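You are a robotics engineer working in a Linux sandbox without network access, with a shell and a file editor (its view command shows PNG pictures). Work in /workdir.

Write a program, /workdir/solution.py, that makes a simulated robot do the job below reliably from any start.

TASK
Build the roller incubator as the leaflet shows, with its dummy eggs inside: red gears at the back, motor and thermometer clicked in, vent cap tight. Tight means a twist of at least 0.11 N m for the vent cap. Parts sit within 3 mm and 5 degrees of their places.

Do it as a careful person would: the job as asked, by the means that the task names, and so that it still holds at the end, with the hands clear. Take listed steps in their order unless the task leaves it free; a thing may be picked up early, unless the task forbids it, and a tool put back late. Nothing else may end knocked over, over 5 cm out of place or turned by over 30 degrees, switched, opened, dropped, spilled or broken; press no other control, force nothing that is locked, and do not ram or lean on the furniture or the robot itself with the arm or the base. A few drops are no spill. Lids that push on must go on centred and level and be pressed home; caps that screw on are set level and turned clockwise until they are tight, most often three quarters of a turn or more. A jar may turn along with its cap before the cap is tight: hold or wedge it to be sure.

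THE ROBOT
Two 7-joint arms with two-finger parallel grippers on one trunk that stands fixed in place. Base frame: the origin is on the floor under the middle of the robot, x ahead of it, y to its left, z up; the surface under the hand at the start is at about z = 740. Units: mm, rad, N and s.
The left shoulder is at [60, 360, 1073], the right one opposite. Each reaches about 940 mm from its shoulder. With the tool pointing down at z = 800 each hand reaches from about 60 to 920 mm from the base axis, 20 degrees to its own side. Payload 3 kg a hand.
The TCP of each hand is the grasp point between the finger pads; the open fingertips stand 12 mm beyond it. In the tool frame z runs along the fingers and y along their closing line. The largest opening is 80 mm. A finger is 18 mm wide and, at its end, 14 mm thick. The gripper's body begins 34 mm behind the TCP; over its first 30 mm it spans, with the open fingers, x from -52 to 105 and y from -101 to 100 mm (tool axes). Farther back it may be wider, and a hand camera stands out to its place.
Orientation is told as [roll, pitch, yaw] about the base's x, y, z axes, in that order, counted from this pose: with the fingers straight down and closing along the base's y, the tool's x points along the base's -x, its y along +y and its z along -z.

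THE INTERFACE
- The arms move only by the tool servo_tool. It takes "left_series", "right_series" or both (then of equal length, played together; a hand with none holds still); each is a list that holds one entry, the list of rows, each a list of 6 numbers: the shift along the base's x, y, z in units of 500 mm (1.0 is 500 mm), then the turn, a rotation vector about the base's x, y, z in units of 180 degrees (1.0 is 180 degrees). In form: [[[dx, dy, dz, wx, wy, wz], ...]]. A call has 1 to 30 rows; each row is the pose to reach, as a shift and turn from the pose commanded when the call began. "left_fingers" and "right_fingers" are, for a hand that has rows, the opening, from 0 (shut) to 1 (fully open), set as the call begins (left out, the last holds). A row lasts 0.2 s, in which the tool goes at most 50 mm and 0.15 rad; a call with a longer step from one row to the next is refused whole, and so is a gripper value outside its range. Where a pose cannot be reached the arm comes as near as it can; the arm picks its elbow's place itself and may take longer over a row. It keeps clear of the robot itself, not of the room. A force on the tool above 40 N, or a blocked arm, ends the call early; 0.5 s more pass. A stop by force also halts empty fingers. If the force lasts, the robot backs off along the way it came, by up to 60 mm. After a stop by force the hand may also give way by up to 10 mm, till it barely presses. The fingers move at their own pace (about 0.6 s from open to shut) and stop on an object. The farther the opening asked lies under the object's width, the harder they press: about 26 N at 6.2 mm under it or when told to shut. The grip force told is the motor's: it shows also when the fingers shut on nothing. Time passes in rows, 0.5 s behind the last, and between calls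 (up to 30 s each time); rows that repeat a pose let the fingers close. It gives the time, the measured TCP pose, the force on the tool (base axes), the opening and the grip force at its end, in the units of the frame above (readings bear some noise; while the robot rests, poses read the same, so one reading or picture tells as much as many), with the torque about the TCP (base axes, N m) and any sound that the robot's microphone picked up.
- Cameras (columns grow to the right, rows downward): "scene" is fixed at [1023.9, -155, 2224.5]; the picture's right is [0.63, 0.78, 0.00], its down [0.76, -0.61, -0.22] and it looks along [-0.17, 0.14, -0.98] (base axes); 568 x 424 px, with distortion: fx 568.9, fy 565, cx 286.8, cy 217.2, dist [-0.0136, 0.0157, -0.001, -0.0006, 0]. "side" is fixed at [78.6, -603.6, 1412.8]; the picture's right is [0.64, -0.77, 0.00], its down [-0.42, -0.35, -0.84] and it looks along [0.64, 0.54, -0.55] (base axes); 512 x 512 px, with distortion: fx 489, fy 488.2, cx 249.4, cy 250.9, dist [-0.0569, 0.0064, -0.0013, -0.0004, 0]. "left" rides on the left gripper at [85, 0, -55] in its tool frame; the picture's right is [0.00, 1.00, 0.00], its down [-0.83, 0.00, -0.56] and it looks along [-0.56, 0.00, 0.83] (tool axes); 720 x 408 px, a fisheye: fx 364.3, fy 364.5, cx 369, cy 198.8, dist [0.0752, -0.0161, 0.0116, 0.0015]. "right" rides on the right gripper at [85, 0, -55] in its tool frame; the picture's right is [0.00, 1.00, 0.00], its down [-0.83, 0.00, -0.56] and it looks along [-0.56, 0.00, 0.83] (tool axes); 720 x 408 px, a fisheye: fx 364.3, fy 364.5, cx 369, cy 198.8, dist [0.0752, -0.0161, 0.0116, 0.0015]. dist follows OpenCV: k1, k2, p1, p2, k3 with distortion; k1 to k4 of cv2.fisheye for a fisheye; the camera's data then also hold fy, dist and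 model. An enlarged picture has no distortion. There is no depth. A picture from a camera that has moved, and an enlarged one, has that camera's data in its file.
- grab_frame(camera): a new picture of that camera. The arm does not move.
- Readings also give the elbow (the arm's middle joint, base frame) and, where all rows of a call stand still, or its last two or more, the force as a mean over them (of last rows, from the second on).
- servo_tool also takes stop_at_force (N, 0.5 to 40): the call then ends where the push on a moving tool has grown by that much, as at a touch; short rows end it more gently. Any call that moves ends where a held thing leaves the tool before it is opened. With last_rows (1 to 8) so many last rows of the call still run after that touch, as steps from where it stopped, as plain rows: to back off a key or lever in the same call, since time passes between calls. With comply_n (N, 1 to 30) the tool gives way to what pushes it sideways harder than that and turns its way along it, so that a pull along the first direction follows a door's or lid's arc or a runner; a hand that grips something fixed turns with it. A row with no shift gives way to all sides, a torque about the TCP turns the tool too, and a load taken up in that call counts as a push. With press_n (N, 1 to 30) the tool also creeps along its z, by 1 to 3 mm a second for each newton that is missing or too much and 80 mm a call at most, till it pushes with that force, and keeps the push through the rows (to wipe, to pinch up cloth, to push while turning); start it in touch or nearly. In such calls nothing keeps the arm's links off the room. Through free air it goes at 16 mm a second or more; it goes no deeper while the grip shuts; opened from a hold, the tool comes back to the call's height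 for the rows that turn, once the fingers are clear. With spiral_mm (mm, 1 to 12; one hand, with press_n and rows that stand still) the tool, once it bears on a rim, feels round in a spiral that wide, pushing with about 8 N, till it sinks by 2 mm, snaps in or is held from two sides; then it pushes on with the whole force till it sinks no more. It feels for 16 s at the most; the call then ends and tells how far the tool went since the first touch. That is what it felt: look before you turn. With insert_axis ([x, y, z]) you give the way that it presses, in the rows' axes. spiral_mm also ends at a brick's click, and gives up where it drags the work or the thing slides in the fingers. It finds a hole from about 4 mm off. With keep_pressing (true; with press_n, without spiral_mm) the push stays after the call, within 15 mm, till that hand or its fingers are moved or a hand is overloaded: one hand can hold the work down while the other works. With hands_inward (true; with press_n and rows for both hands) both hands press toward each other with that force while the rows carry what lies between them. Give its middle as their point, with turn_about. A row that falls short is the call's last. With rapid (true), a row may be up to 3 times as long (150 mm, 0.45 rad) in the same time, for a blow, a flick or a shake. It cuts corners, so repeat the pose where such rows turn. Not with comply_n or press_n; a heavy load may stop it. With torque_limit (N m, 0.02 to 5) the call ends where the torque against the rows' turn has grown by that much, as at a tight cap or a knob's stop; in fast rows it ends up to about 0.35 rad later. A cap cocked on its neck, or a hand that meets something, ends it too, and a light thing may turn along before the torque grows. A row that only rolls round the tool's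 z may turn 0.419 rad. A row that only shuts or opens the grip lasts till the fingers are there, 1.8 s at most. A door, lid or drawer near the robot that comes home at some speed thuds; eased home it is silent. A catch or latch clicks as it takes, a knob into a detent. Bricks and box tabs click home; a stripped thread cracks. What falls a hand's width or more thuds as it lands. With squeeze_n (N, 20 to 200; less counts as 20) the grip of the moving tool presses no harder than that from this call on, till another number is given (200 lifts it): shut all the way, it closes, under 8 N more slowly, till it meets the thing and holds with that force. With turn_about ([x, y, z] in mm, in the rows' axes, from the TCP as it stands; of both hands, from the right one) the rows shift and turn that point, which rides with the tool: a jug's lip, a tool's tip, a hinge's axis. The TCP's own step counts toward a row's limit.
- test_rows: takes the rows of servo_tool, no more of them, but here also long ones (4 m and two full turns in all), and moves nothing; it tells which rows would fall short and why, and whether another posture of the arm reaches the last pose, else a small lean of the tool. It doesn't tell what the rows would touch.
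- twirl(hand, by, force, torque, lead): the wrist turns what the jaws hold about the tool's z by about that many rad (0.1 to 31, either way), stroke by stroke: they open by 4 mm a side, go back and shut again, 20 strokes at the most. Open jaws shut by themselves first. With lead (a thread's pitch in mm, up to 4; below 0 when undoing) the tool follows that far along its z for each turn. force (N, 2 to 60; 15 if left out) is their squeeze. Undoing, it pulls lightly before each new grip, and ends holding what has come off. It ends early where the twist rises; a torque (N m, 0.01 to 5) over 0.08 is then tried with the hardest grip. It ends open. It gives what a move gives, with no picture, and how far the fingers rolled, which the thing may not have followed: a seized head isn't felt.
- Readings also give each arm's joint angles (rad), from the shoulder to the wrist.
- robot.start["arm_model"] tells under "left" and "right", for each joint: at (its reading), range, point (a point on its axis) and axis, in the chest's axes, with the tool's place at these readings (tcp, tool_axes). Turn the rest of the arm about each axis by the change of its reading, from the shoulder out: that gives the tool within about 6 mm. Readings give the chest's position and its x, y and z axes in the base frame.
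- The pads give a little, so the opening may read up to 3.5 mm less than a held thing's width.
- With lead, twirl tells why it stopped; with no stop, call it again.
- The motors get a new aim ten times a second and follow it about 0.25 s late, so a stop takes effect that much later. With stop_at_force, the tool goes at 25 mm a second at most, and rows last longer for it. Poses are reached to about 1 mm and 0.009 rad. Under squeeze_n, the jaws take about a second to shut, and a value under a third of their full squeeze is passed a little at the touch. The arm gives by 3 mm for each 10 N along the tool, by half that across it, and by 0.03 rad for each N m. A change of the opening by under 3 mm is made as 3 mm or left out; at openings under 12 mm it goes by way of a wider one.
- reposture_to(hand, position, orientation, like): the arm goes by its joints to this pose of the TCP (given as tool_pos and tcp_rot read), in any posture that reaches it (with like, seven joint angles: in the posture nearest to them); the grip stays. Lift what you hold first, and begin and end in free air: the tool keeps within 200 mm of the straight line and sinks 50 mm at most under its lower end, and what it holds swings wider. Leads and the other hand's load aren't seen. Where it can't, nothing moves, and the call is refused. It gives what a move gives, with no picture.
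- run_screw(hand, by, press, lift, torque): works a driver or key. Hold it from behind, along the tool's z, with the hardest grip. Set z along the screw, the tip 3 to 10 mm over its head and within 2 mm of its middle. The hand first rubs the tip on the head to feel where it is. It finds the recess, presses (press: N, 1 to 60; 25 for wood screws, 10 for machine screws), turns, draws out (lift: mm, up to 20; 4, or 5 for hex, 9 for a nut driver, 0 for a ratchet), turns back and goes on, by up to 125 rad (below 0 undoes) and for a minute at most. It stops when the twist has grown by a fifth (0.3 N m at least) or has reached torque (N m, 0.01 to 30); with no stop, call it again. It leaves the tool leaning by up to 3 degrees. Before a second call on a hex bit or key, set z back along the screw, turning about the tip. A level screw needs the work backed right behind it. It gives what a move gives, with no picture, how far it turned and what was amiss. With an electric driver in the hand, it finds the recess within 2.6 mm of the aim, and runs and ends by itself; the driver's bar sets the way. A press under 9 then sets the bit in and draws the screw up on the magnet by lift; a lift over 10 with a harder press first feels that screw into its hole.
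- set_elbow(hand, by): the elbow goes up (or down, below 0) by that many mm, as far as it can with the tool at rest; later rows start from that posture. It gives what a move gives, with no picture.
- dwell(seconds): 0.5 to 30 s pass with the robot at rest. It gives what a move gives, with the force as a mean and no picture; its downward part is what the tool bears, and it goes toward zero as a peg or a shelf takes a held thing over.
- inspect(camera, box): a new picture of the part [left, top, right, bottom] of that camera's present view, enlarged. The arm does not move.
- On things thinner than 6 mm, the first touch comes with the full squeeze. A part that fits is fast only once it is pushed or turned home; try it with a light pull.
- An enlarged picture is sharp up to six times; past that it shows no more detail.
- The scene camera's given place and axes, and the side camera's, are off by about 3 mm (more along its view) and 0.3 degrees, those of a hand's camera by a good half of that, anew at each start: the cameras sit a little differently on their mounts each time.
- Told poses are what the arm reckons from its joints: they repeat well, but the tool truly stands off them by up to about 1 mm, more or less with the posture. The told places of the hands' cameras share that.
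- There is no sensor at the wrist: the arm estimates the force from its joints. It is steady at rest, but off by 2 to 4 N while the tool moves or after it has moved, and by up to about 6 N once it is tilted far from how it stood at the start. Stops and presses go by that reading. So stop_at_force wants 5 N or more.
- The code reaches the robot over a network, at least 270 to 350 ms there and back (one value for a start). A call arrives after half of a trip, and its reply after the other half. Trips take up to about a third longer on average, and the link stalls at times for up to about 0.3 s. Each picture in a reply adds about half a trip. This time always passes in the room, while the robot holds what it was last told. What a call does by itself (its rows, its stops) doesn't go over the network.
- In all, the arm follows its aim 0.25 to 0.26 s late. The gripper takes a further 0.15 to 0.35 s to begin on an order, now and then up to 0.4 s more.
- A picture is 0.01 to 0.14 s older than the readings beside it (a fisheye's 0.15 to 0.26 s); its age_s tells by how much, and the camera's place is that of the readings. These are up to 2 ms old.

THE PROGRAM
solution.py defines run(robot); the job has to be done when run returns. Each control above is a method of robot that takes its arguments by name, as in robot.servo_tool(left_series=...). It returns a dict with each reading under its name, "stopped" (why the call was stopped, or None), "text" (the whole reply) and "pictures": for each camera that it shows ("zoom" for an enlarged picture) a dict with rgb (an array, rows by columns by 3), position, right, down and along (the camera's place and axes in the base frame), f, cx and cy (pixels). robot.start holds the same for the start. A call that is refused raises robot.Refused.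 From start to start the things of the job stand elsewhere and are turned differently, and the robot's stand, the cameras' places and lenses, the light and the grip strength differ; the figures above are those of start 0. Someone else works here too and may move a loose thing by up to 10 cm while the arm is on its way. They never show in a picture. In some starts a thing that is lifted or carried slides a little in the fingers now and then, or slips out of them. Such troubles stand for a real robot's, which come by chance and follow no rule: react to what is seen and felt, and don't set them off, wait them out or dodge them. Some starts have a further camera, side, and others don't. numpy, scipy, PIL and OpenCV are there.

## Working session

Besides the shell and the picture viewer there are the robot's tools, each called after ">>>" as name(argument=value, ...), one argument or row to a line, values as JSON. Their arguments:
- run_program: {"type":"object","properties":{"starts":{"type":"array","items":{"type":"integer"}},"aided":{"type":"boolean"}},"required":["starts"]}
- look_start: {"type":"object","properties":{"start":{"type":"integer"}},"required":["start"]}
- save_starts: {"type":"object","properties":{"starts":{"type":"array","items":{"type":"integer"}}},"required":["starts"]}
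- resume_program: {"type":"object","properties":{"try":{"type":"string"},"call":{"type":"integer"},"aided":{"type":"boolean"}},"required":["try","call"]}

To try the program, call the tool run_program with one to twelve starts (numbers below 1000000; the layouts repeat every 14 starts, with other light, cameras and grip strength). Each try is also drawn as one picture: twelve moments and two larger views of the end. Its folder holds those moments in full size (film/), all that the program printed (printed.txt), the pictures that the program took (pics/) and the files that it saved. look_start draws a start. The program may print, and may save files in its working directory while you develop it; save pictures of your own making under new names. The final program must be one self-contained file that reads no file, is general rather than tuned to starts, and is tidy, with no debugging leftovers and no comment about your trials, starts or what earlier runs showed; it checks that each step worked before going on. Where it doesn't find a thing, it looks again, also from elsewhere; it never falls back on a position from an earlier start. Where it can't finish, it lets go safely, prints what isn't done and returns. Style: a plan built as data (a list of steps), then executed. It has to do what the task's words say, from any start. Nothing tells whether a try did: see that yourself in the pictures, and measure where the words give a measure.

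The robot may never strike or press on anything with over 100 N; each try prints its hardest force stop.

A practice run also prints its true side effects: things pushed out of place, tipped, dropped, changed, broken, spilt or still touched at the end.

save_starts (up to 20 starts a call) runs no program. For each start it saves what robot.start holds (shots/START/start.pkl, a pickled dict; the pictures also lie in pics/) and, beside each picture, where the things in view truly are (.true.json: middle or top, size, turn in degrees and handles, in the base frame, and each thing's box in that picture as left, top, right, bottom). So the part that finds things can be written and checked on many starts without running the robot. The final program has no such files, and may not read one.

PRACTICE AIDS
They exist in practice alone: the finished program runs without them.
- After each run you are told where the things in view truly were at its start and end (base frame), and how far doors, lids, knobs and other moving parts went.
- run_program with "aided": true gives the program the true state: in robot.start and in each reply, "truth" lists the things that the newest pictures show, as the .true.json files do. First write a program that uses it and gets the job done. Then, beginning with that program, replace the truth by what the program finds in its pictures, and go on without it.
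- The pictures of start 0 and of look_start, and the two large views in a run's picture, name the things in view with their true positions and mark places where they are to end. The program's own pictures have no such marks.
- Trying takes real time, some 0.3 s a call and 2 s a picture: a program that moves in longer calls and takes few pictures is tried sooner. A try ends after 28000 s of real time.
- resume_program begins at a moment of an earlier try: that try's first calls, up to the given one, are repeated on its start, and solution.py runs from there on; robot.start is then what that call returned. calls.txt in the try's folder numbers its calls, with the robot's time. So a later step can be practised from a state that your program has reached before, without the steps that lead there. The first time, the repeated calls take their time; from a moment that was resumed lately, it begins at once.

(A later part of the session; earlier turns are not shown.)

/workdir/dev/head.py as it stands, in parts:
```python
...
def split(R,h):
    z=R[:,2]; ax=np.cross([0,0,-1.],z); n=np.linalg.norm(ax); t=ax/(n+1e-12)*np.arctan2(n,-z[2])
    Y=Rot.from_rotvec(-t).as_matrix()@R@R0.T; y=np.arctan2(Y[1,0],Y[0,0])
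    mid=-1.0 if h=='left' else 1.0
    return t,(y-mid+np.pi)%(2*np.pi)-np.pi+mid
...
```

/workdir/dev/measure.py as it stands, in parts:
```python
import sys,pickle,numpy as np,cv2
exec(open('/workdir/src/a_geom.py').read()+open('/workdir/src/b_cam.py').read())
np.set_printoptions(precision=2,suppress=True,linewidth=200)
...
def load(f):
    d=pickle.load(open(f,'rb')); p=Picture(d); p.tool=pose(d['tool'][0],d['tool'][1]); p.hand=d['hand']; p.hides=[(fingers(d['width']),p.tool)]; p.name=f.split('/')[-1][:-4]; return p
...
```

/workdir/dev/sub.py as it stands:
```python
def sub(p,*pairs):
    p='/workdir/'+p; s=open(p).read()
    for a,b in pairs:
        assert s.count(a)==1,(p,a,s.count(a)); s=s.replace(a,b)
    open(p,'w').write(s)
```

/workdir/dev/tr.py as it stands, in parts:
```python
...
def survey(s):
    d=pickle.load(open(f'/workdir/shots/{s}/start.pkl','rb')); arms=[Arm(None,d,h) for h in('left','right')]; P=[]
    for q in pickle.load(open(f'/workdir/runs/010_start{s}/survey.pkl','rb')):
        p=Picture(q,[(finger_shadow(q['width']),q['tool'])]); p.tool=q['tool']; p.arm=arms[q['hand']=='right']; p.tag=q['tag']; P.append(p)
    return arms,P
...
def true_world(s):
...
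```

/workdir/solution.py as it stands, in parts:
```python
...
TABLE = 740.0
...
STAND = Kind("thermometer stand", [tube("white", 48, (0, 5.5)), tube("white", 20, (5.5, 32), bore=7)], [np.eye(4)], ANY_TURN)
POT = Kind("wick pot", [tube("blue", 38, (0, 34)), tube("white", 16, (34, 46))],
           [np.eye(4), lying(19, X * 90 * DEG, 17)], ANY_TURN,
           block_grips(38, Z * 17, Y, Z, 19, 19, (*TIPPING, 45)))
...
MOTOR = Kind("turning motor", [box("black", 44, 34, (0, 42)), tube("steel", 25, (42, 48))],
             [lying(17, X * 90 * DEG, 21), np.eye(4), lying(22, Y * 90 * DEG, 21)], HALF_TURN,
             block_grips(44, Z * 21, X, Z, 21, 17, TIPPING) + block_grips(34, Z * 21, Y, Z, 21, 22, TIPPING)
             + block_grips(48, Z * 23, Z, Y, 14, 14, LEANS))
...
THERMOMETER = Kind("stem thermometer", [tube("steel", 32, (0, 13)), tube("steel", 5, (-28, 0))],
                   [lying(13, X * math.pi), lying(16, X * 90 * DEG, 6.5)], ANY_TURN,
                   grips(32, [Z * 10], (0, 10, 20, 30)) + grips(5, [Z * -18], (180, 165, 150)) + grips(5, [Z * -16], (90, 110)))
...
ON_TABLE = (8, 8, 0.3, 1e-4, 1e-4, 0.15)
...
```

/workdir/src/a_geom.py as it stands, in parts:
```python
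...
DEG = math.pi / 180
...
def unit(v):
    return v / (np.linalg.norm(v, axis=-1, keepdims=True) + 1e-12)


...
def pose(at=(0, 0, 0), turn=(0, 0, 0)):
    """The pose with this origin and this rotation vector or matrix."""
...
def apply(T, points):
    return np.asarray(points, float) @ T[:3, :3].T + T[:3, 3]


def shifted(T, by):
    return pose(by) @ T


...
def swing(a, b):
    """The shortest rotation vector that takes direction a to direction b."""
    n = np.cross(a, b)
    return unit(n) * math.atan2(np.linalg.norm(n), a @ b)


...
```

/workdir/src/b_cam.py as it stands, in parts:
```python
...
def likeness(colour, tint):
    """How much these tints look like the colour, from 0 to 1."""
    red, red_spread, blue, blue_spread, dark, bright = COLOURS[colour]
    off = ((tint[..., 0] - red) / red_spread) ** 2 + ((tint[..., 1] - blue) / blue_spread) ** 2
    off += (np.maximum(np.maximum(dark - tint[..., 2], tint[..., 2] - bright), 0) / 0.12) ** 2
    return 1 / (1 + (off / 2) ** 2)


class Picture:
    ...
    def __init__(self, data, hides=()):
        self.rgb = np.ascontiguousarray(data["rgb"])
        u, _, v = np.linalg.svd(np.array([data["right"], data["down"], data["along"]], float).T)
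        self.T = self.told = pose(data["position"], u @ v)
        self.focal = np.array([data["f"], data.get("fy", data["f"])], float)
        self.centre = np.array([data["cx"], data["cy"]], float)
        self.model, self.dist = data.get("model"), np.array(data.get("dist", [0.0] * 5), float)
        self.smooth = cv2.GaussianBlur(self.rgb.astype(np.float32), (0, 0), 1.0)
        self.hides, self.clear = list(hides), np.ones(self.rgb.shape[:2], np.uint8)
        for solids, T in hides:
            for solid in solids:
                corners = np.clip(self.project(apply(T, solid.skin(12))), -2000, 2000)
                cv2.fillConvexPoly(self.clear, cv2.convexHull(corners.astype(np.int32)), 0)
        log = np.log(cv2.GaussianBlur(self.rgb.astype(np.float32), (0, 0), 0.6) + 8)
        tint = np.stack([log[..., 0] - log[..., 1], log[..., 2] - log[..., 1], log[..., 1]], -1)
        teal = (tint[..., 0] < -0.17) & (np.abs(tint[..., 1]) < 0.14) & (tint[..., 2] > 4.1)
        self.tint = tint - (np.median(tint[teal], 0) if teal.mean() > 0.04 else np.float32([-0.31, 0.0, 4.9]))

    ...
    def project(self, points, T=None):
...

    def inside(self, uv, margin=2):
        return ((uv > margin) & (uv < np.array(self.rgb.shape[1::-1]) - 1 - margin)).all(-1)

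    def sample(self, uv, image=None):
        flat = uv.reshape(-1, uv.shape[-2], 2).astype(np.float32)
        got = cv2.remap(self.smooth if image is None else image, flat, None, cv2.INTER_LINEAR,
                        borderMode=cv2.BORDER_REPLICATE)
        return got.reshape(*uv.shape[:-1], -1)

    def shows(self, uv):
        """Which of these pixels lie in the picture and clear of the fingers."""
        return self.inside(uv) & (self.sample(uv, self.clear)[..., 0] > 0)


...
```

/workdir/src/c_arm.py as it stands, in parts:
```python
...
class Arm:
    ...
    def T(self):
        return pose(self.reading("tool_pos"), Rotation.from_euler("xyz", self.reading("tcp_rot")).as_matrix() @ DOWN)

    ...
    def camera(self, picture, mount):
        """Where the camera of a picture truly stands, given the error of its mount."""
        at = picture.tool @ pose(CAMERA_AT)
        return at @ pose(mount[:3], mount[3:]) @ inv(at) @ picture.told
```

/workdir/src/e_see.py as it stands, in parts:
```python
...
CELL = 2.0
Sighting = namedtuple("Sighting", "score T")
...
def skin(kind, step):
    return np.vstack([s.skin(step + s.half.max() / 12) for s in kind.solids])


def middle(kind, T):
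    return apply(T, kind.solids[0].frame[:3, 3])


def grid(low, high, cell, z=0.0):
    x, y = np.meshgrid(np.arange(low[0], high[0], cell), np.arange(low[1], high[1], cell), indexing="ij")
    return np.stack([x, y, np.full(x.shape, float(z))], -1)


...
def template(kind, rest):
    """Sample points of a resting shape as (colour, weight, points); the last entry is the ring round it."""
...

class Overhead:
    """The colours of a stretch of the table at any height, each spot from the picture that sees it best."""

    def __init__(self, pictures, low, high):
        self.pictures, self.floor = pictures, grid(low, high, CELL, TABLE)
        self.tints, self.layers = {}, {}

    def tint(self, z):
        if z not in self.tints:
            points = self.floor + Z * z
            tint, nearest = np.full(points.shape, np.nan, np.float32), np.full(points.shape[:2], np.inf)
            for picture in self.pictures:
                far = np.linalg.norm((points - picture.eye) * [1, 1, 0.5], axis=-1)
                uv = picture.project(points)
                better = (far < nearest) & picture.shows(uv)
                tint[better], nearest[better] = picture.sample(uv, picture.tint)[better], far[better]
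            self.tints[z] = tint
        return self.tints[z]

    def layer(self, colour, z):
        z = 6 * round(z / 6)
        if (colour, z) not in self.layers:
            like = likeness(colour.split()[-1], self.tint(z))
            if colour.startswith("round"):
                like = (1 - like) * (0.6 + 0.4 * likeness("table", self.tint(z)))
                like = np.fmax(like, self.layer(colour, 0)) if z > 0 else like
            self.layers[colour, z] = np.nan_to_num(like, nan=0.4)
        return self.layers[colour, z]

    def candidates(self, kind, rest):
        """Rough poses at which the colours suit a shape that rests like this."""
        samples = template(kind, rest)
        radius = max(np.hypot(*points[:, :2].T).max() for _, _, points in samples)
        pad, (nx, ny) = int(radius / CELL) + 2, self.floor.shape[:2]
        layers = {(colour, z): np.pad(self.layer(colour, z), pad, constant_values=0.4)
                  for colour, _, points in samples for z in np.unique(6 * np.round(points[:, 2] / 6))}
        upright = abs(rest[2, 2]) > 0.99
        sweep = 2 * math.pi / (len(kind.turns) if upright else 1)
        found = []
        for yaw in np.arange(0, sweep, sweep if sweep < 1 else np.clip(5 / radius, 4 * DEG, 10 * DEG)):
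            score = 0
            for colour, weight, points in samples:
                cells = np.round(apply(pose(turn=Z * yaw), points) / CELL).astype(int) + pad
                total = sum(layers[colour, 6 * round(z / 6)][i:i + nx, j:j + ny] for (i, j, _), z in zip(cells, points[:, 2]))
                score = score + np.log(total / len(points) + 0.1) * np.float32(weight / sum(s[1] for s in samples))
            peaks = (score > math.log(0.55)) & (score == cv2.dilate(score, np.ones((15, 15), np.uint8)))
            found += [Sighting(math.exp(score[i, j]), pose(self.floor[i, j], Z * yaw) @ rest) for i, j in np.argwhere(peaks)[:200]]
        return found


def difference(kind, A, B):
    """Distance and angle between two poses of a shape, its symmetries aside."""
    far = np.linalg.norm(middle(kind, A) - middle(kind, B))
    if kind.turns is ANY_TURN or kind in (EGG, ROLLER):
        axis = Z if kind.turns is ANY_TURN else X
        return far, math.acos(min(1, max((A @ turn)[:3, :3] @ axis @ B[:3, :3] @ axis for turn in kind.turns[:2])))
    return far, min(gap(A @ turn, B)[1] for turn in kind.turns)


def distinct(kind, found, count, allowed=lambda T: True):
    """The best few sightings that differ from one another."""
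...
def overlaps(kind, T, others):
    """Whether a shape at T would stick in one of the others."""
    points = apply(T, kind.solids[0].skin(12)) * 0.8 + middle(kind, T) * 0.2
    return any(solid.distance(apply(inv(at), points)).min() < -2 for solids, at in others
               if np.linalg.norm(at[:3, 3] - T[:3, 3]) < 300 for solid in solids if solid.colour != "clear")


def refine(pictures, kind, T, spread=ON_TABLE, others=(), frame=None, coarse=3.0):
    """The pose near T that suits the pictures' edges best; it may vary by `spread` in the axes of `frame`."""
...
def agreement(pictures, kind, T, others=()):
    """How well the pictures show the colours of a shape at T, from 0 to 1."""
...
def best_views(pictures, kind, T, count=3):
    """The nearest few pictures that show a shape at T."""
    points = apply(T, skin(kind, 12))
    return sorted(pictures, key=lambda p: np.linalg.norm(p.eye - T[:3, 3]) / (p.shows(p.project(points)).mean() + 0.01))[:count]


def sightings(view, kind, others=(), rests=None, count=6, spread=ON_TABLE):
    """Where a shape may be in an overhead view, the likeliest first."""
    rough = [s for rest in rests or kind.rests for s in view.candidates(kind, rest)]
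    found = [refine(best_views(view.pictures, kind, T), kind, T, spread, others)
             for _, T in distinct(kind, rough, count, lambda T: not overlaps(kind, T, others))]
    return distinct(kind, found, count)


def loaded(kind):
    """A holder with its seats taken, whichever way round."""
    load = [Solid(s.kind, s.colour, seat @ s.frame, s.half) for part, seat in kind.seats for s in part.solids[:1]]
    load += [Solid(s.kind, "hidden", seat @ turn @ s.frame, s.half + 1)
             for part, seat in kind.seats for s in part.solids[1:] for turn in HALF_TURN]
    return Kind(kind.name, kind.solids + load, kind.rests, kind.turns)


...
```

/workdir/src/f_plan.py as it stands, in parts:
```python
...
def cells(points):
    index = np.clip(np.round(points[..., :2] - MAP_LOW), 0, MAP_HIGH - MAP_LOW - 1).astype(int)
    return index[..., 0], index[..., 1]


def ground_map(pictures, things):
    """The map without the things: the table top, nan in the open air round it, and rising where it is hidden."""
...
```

```bash
cd /workdir; export OMP_NUM_THREADS=1 OPENBLAS_NUM_THREADS=1; cat > /tmp/t5.py <<'E'
exec(open('/workdir/dev/tr.py').read())
cal=pickle.load(open('/workdir/dev/cal.pkl','rb'))
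for r in THERMOMETER.rests: print([(c,round(w),len(p),np.unique(p[:,2].round())) for c,w,p in template(THERMOMETER,r)])
for s in (0,1,4,9):
    arms,P=survey(s)
    for a,m in zip(arms,cal[s][1]): a.mount=m
    for p in P: p.T=p.arm.camera(p,p.arm.mount)
    W=true_world(s); T=[w.T for w in W if w.kind is THERMOMETER][0]; known=[w.body for w in W if w.kind is not THERMOMETER]
    V=Overhead(P,(520,-620),(1080,760)); C=[c for r in THERMOMETER.rests for c in V.candidates(THERMOMETER,r)]
    near=[c for c in C if difference(THERMOMETER,c.T,T)[0]<20]; near=distinct(THERMOMETER,near,4)
    print(s,len(C),[(round(c.score,2),np.round(difference(THERMOMETER,c.T,T),1),sum(x.score>c.score for x in distinct(THERMOMETER,C,40,lambda T:not overlaps(THERMOMETER,T,known))),overlaps(THERMOMETER,c.T,known)) for c in near])
    for c in near[:2]:
        for sp in (ON_TABLE,(4,4,4,.1,.1,.2)):
            B=best_views(P,THERMOMETER,c.T); x=refine(B,THERMOMETER,c.T,sp,known); print('    ',round(x.score,2),round(agreement(B,THERMOMETER,x.T,known),2),middle(THERMOMETER,x.T),x.T[:3,2])
E
python3 /tmp/t5.py
```

```text
[(np.str_('steel'), 24, 36, array([13.])), ('round steel', 25, 36, array([13.]))]
[(np.str_('steel'), 24, 12, array([18., 23., 27., 28., 30., 32.])), ('round steel', 25, 36, array([29.]))]
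0 8710 [(0.91, array([18.8,  0.8]), 40, True), (0.9, array([15.1,  2.9]), 40, False), (0.84, array([18. ,  1.8]), 40, False), (0.81, array([12.2,  0.1]), 40, False)]
     0.56 0.82 [699.84 369.25 756.  ] [ 0.92 -0.4   0.  ]
     0.63 0.79 [706.19 371.48 750.62] [ 0.91 -0.33  0.25]
     0.48 0.68 [695.04 365.13 756.  ] [-0.72  0.7   0.  ]
     0.55 0.8 [697.75 366.14 763.07] [-0.79  0.6  -0.16]
1 8427 [(0.77, array([10. ,  0.6]), 40, False), (0.71, array([4. , 0.2]), 40, False), (0.65, array([17.3,  0.2]), 40, False), (0.64, array([10.3,  1.3]), 40, False)]
     0.35 0.38 [583.68 209.97 756.  ] [-0.53  0.85  0.  ]
     0.35 0.39 [584.95 210.81 753.92] [-0.51  0.86  0.04]
     0.41 0.57 [575.19 206.99 756.  ] [-0.96  0.29 -0.  ]
     0.41 0.57 [575.21 206.84 756.35] [-0.96  0.29 -0.  ]
4 8918 [(0.97, array([2.2, 0. ]), 11, False), (0.93, array([12.8,  1.6]), 40, False), (0.91, array([13.8,  1.6]), 40, False), (0.91, array([11.3,  1.6]), 40, False)]
     0.84 0.97 [672.78 362.67 746.51] [ 0. -0. -1.]
     0.84 0.97 [672.97 362.17 747.64] [ 0.03 -0.01 -1.  ]
     0.47 0.71 [677.05 371.14 756.  ] [0.43 0.91 0.  ]
     0.54 0.72 [671.67 364.92 761.27] [ 0.23  0.87 -0.44]
9 8037 [(1.0, array([2., 0.]), 12, False), (0.98, array([11.4,  1.6]), 18, False), (0.97, array([10.3,  1.6]), 22, False), (0.97, array([12.7,  1.6]), 25, False)]
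     0.86 0.98 [735.43 250.26 746.51] [-0.  0. -1.]
     0.88 0.98 [734.99 249.81 748.02] [ 0.    0.04 -1.  ]
     0.52 0.81 [726.95 252.44 756.  ] [-0.99  0.17 -0.  ]
     0.58 0.87 [731.73 255.02 740.86] [-0.91  0.36 -0.23]
```

```bash
cd /workdir; export OMP_NUM_THREADS=1 OPENBLAS_NUM_THREADS=1; python3 - <<'E'
exec(open('/workdir/dev/sub.py').read())
sub('src/b_cam.py',('''        self.hides, self.clear = list(hides), np.ones(self.rgb.shape[:2], np.uint8)
        for solids, T in hides:
            for solid in solids:
                corners = np.clip(self.project(apply(T, solid.skin(12))), -2000, 2000)
                cv2.fillConvexPoly(self.clear, cv2.convexHull(corners.astype(np.int32)), 0)
''','''        self.hides, self.clear = list(hides), 1 - self.covered(hides)
'''),('''    def inside(self''','''    def covered(self, bodies):
        """A mask of the pixels in which these bodies lie."""
        mask = np.zeros(self.rgb.shape[:2], np.uint8)
        for solids, T in bodies:
            for solid in solids:
                points = apply(T, solid.skin(6 + solid.half.max() / 6))
                ahead = points[unit(points - self.eye) @ self.T[:3, 2] > 0.2]
                if len(ahead) and solid.colour != "clear":
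                    cv2.fillConvexPoly(mask, cv2.convexHull(np.clip(self.project(ahead), -2000, 2000).astype(np.int32)), 1)
        return mask

    def inside(self'''))
s=open('/workdir/src/e_see.py').read()
a=s.index('class Overhead'); b=s.index('    def candidates')
s=s[:a]+'''class Overhead:
    """The colours of a stretch of the table at any height, each spot from the picture that sees it best."""

    def __init__(self, pictures, low, high, known):
        self.floor, self.tints, self.layers = grid(low, high, CELL, TABLE), {}, {}
        self.images = [(p, np.dstack([p.tint, cv2.dilate(p.covered(known), np.ones((3, 3)))])) for p in pictures]

    def tint(self, z):
        """For each spot: its tint, and whether a known thing accounts for it."""
        if z not in self.tints:
            points = self.floor + Z * z
            tint, nearest = np.full((*points.shape[:2], 4), np.nan, np.float32), np.full(points.shape[:2], np.inf)
            for picture, image in self.images:
                far = np.linalg.norm((points - picture.eye) * [1, 1, 0.5], axis=-1)
                uv = picture.project(points)
                better = (far < nearest) & picture.shows(uv)
                tint[better], nearest[better] = picture.sample(uv, image)[better], far[better]
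            self.tints[z] = tint
        return self.tints[z]

    def layer(self, colour, z):
        z = 6 * round(z / 6)
        if (colour, z) not in self.layers:
            tint = self.tint(z)
            like = likeness(colour.split()[-1], tint) * (1 - 0.7 * tint[..., 3])
            if colour.startswith("round"):
                like = (1 - like) * (0.6 + 0.4 * likeness("table", tint))
                like = np.fmax(like, 0.8 * self.layer(colour, 0)) if z > 0 else like
            self.layers[colour, z] = np.nan_to_num(like, nan=0.4)
        return self.layers[colour, z]

'''+s[b:]
a=s.index('def sightings'); b=s.index('def loaded')
s=s[:a]+'''def variants(kind, T):
    """The ways in which a thing could rest with its middle where it is at T, a quarter turn apart."""
    heading = max(T[:3, :3].T, key=lambda axis: np.hypot(*axis[:2]))
    turns = [pose(turn=Z * (math.atan2(heading[1], heading[0]) + k * math.pi / 2)) for k in range(4)]
    poses = [pose(Z * TABLE) @ turn @ rest for rest in kind.rests for turn in turns]
    return [shifted(at, (middle(kind, T) - middle(kind, at)) * [1, 1, 0]) for at in poses]


def sightings(pictures, kind, low, high, others=(), allowed=lambda T: True, count=8):
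    """Where a shape may rest on a stretch of the table, the likeliest first."""
    def refined(poses):
        return [refine(best_views(pictures, kind, T), kind, T, ON_TABLE, others) for T in poses]

    view = Overhead(pictures, low, high, others)
    rough = [s for rest in kind.rests for s in view.candidates(kind, rest)]
    rough = distinct(kind, rough, count, lambda T: allowed(T) and not overlaps(kind, T, others))
    found = distinct(kind, refined(T for _, T in rough), count)
    if found and len(kind.rests) > 1:
        found += refined(T for _, T in distinct(kind, [Sighting(0, T) for T in variants(kind, found[0].T)], 12))
    return distinct(kind, found, count)


'''+s[b:]
open('/workdir/src/e_see.py','w').write(s)
E
cat > /tmp/t3.py <<'E'
exec(open('/workdir/dev/tr.py').read())
cal=pickle.load(open('/workdir/dev/cal.pkl','rb'))
for s in map(int,[a for a in sys.argv[1:] if a.isdigit()]):
    arms,P=survey(s)
    for a,m in zip(arms,cal[s][1]): a.mount=m
    for p in P: p.T=p.arm.camera(p,p.arm.mount)
    W=true_world(s); th=[(w.kind,w.T) for w in W]; G=ground_map(P,W); line=''
    for kind,n in[(MOTOR,1),(POT,1),(STAND,1),(THERMOMETER,1)]:
        t=time.time(); known=[w.body for w in W if w.kind not in(kind,THERMOMETER)]
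        S=sightings(P,kind,(520,-620),(1080,760),known,lambda T:not G[cells(middle(kind,T))]>TABLE+40)
        txt=''
        for i,x in enumerate(S[:n+2]):
            e=[difference(kind,x.T,T) for k,T in th if k is kind]; e=min(e) if e else(-1,0)
            txt+=f' {x.score:.2f}'+(f'({x.T[0,3]:.0f},{x.T[1,3]:.0f})' if not 0<=e[0]<40 else f'e{e[0]:.1f},{e[1]/DEG:.0f}')+(' #' if i==n-1 else '')
        line+=f' || {kind.name[-4:]} {time.time()-t:.0f}s'+txt
    print(s,line)
E
(python3 /tmp/t3.py 0 1 2 4 > /tmp/a.txt 2>&1 &  python3 /tmp/t3.py 5 8 9 11 > /tmp/b.txt 2>&1; wait); cat /tmp/a.txt /tmp/b.txt
```

```text
0  || otor 4s 0.80e1.1,1 # 0.70e2.4,180 0.68e2.4,90 ||  pot 3s 0.75e0.9,0 # 0.37e3.7,90 0.36e2.2,90 || tand 1s 0.79e0.3,0 # 0.06(822,468) 0.00(832,340) || eter 3s 0.46(989,181) # 0.40(990,173) 0.39(991,90)
Traceback (most recent call last):
  File "/tmp/t3.py", line 10, in <module>
    S=sightings(P,kind,(520,-620),(1080,760),known,lambda T:not G[cells(middle(kind,T))]>TABLE+40)
  File "<string>", line 822, in sightings
  File "<string>", line 748, in distinct
  File "<string>", line 748, in <genexpr>
  File "<string>", line 740, in difference
ValueError: math domain error
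5  || otor 4s 0.81e0.9,0 # 0.63e1.5,90 0.63e6.8,90 ||  pot 3s 0.79e1.0,0 # 0.37e2.0,90 0.36e2.2,90 || tand 1s 0.82e0.1,0 # 0.39(783,279) 0.00(1030,366) || eter 3s 0.85e0.2,0 # 0.61e12.4,90 0.54e11.7,90
8  || otor 4s 0.79e0.6,0 # 0.69e0.5,179 0.61e1.5,88 ||  pot 3s 0.76e0.8,0 # 0.36e3.3,90 0.35e2.1,90 || tand 1s 0.81e0.7,0 # 0.37(642,379) 0.05(990,703) || eter 3s 0.87e0.8,0 # 0.55e10.2,90 0.53e13.0,90
9  || otor 4s 0.83e0.9,1 # 0.75e1.0,179 0.63e10.1,175 ||  pot 3s 0.80e0.6,0 # 0.40e8.0,90 0.36e3.8,90 || tand 1s 0.83e0.4,0 # 0.39(746,256) 0.03(975,315) || eter 3s 0.86e0.6,0 # 0.59e9.9,90 0.58e12.1,90
11  || otor 4s 0.81e1.1,0 # 0.67e2.2,90 0.62e8.6,90 ||  pot 3s 0.78e1.0,0 # 0.49e3.3,90 0.36e5.8,90 || tand 1s 0.82e0.3,0 # 0.39(585,311) 0.09(962,217) || eter 3s 0.86e0.9,0 # 0.54e13.4,90 0.53e9.6,90
```

```bash
cd /workdir; export OMP_NUM_THREADS=1 OPENBLAS_NUM_THREADS=1; python3 - <<'E'
exec(open('/workdir/dev/sub.py').read())
sub('src/e_see.py',('''return far, math.acos(min(1, max((A @ turn)[:3, :3] @ axis @ B[:3, :3] @ axis for turn in kind.turns[:2])))''',
'''return far, min(np.linalg.norm(swing((A @ turn)[:3, :3] @ axis + 1e-6, B[:3, :3] @ axis)) for turn in kind.turns[:2])'''))
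E
sed -i 's/lambda T:not G\[cells(middle(kind,T))\]>TABLE+40/lambda T:R0.above(middle(kind,T),45)>-20/; s/line=.._*$/line=""; R0=Relief(G,[])/' /tmp/t3.py; grep -n R0 /tmp/t3.py | cut -c1-150
(python3 /tmp/t3.py 0 1 > /tmp/a.txt 2>&1 &  python3 /tmp/t3.py 2 4 > /tmp/b.txt 2>&1; wait); cat /tmp/a.txt /tmp/b.txt
```

```text
7:    W=true_world(s); th=[(w.kind,w.T) for w in W]; G=ground_map(P,W); line=""; R0=Relief(G,[])
10:        S=sightings(P,kind,(520,-620),(1080,760),known,lambda T:R0.above(middle(kind,T),45)>-20)
0  || otor 5s 0.80e1.1,1 # 0.70e2.4,180 0.68e2.4,90 ||  pot 3s 0.75e0.9,0 # 0.37e3.7,90 0.36e2.2,90 || tand 1s 0.79e0.3,0 # 0.06(822,468) 0.02(993,476) || eter 3s 0.55(981,255) # 0.54e18.6,40 0.42e11.3,172
1  || otor 5s 0.81e0.7,1 # 0.67e1.7,177 0.63e5.3,90 ||  pot 3s 0.75e1.0,0 # 0.39e3.5,90 0.39e17.8,90 || tand 2s 0.78e1.2,0 # 0.20(612,188) 0.11(706,383) || eter 3s 0.78e28.2,175 # 0.60e28.2,3 0.55e22.2,71
2  || otor 5s 0.80e1.1,1 # 0.71e1.4,180 0.59e9.0,90 ||  pot 3s 0.79e0.6,0 # 0.34e3.0,90 0.34e20.8,90 || tand 1s 0.39(569,345) # 0.13(890,332) 0.10(890,349) || eter 3s 0.87e0.9,0 # 0.54e9.7,90 0.54e9.7,90
4  || otor 5s 0.80e0.7,0 # 0.68e1.4,90 0.68e5.7,90 ||  pot 3s 0.76e0.8,0 # 0.37e2.3,90 0.35e31.6,90 || tand 1s 0.80(683,323) # 0.05(970,370) 0.04(967,349) || eter 3s 0.84e0.7,0 # 0.55e10.2,90 0.52e10.4,90
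```

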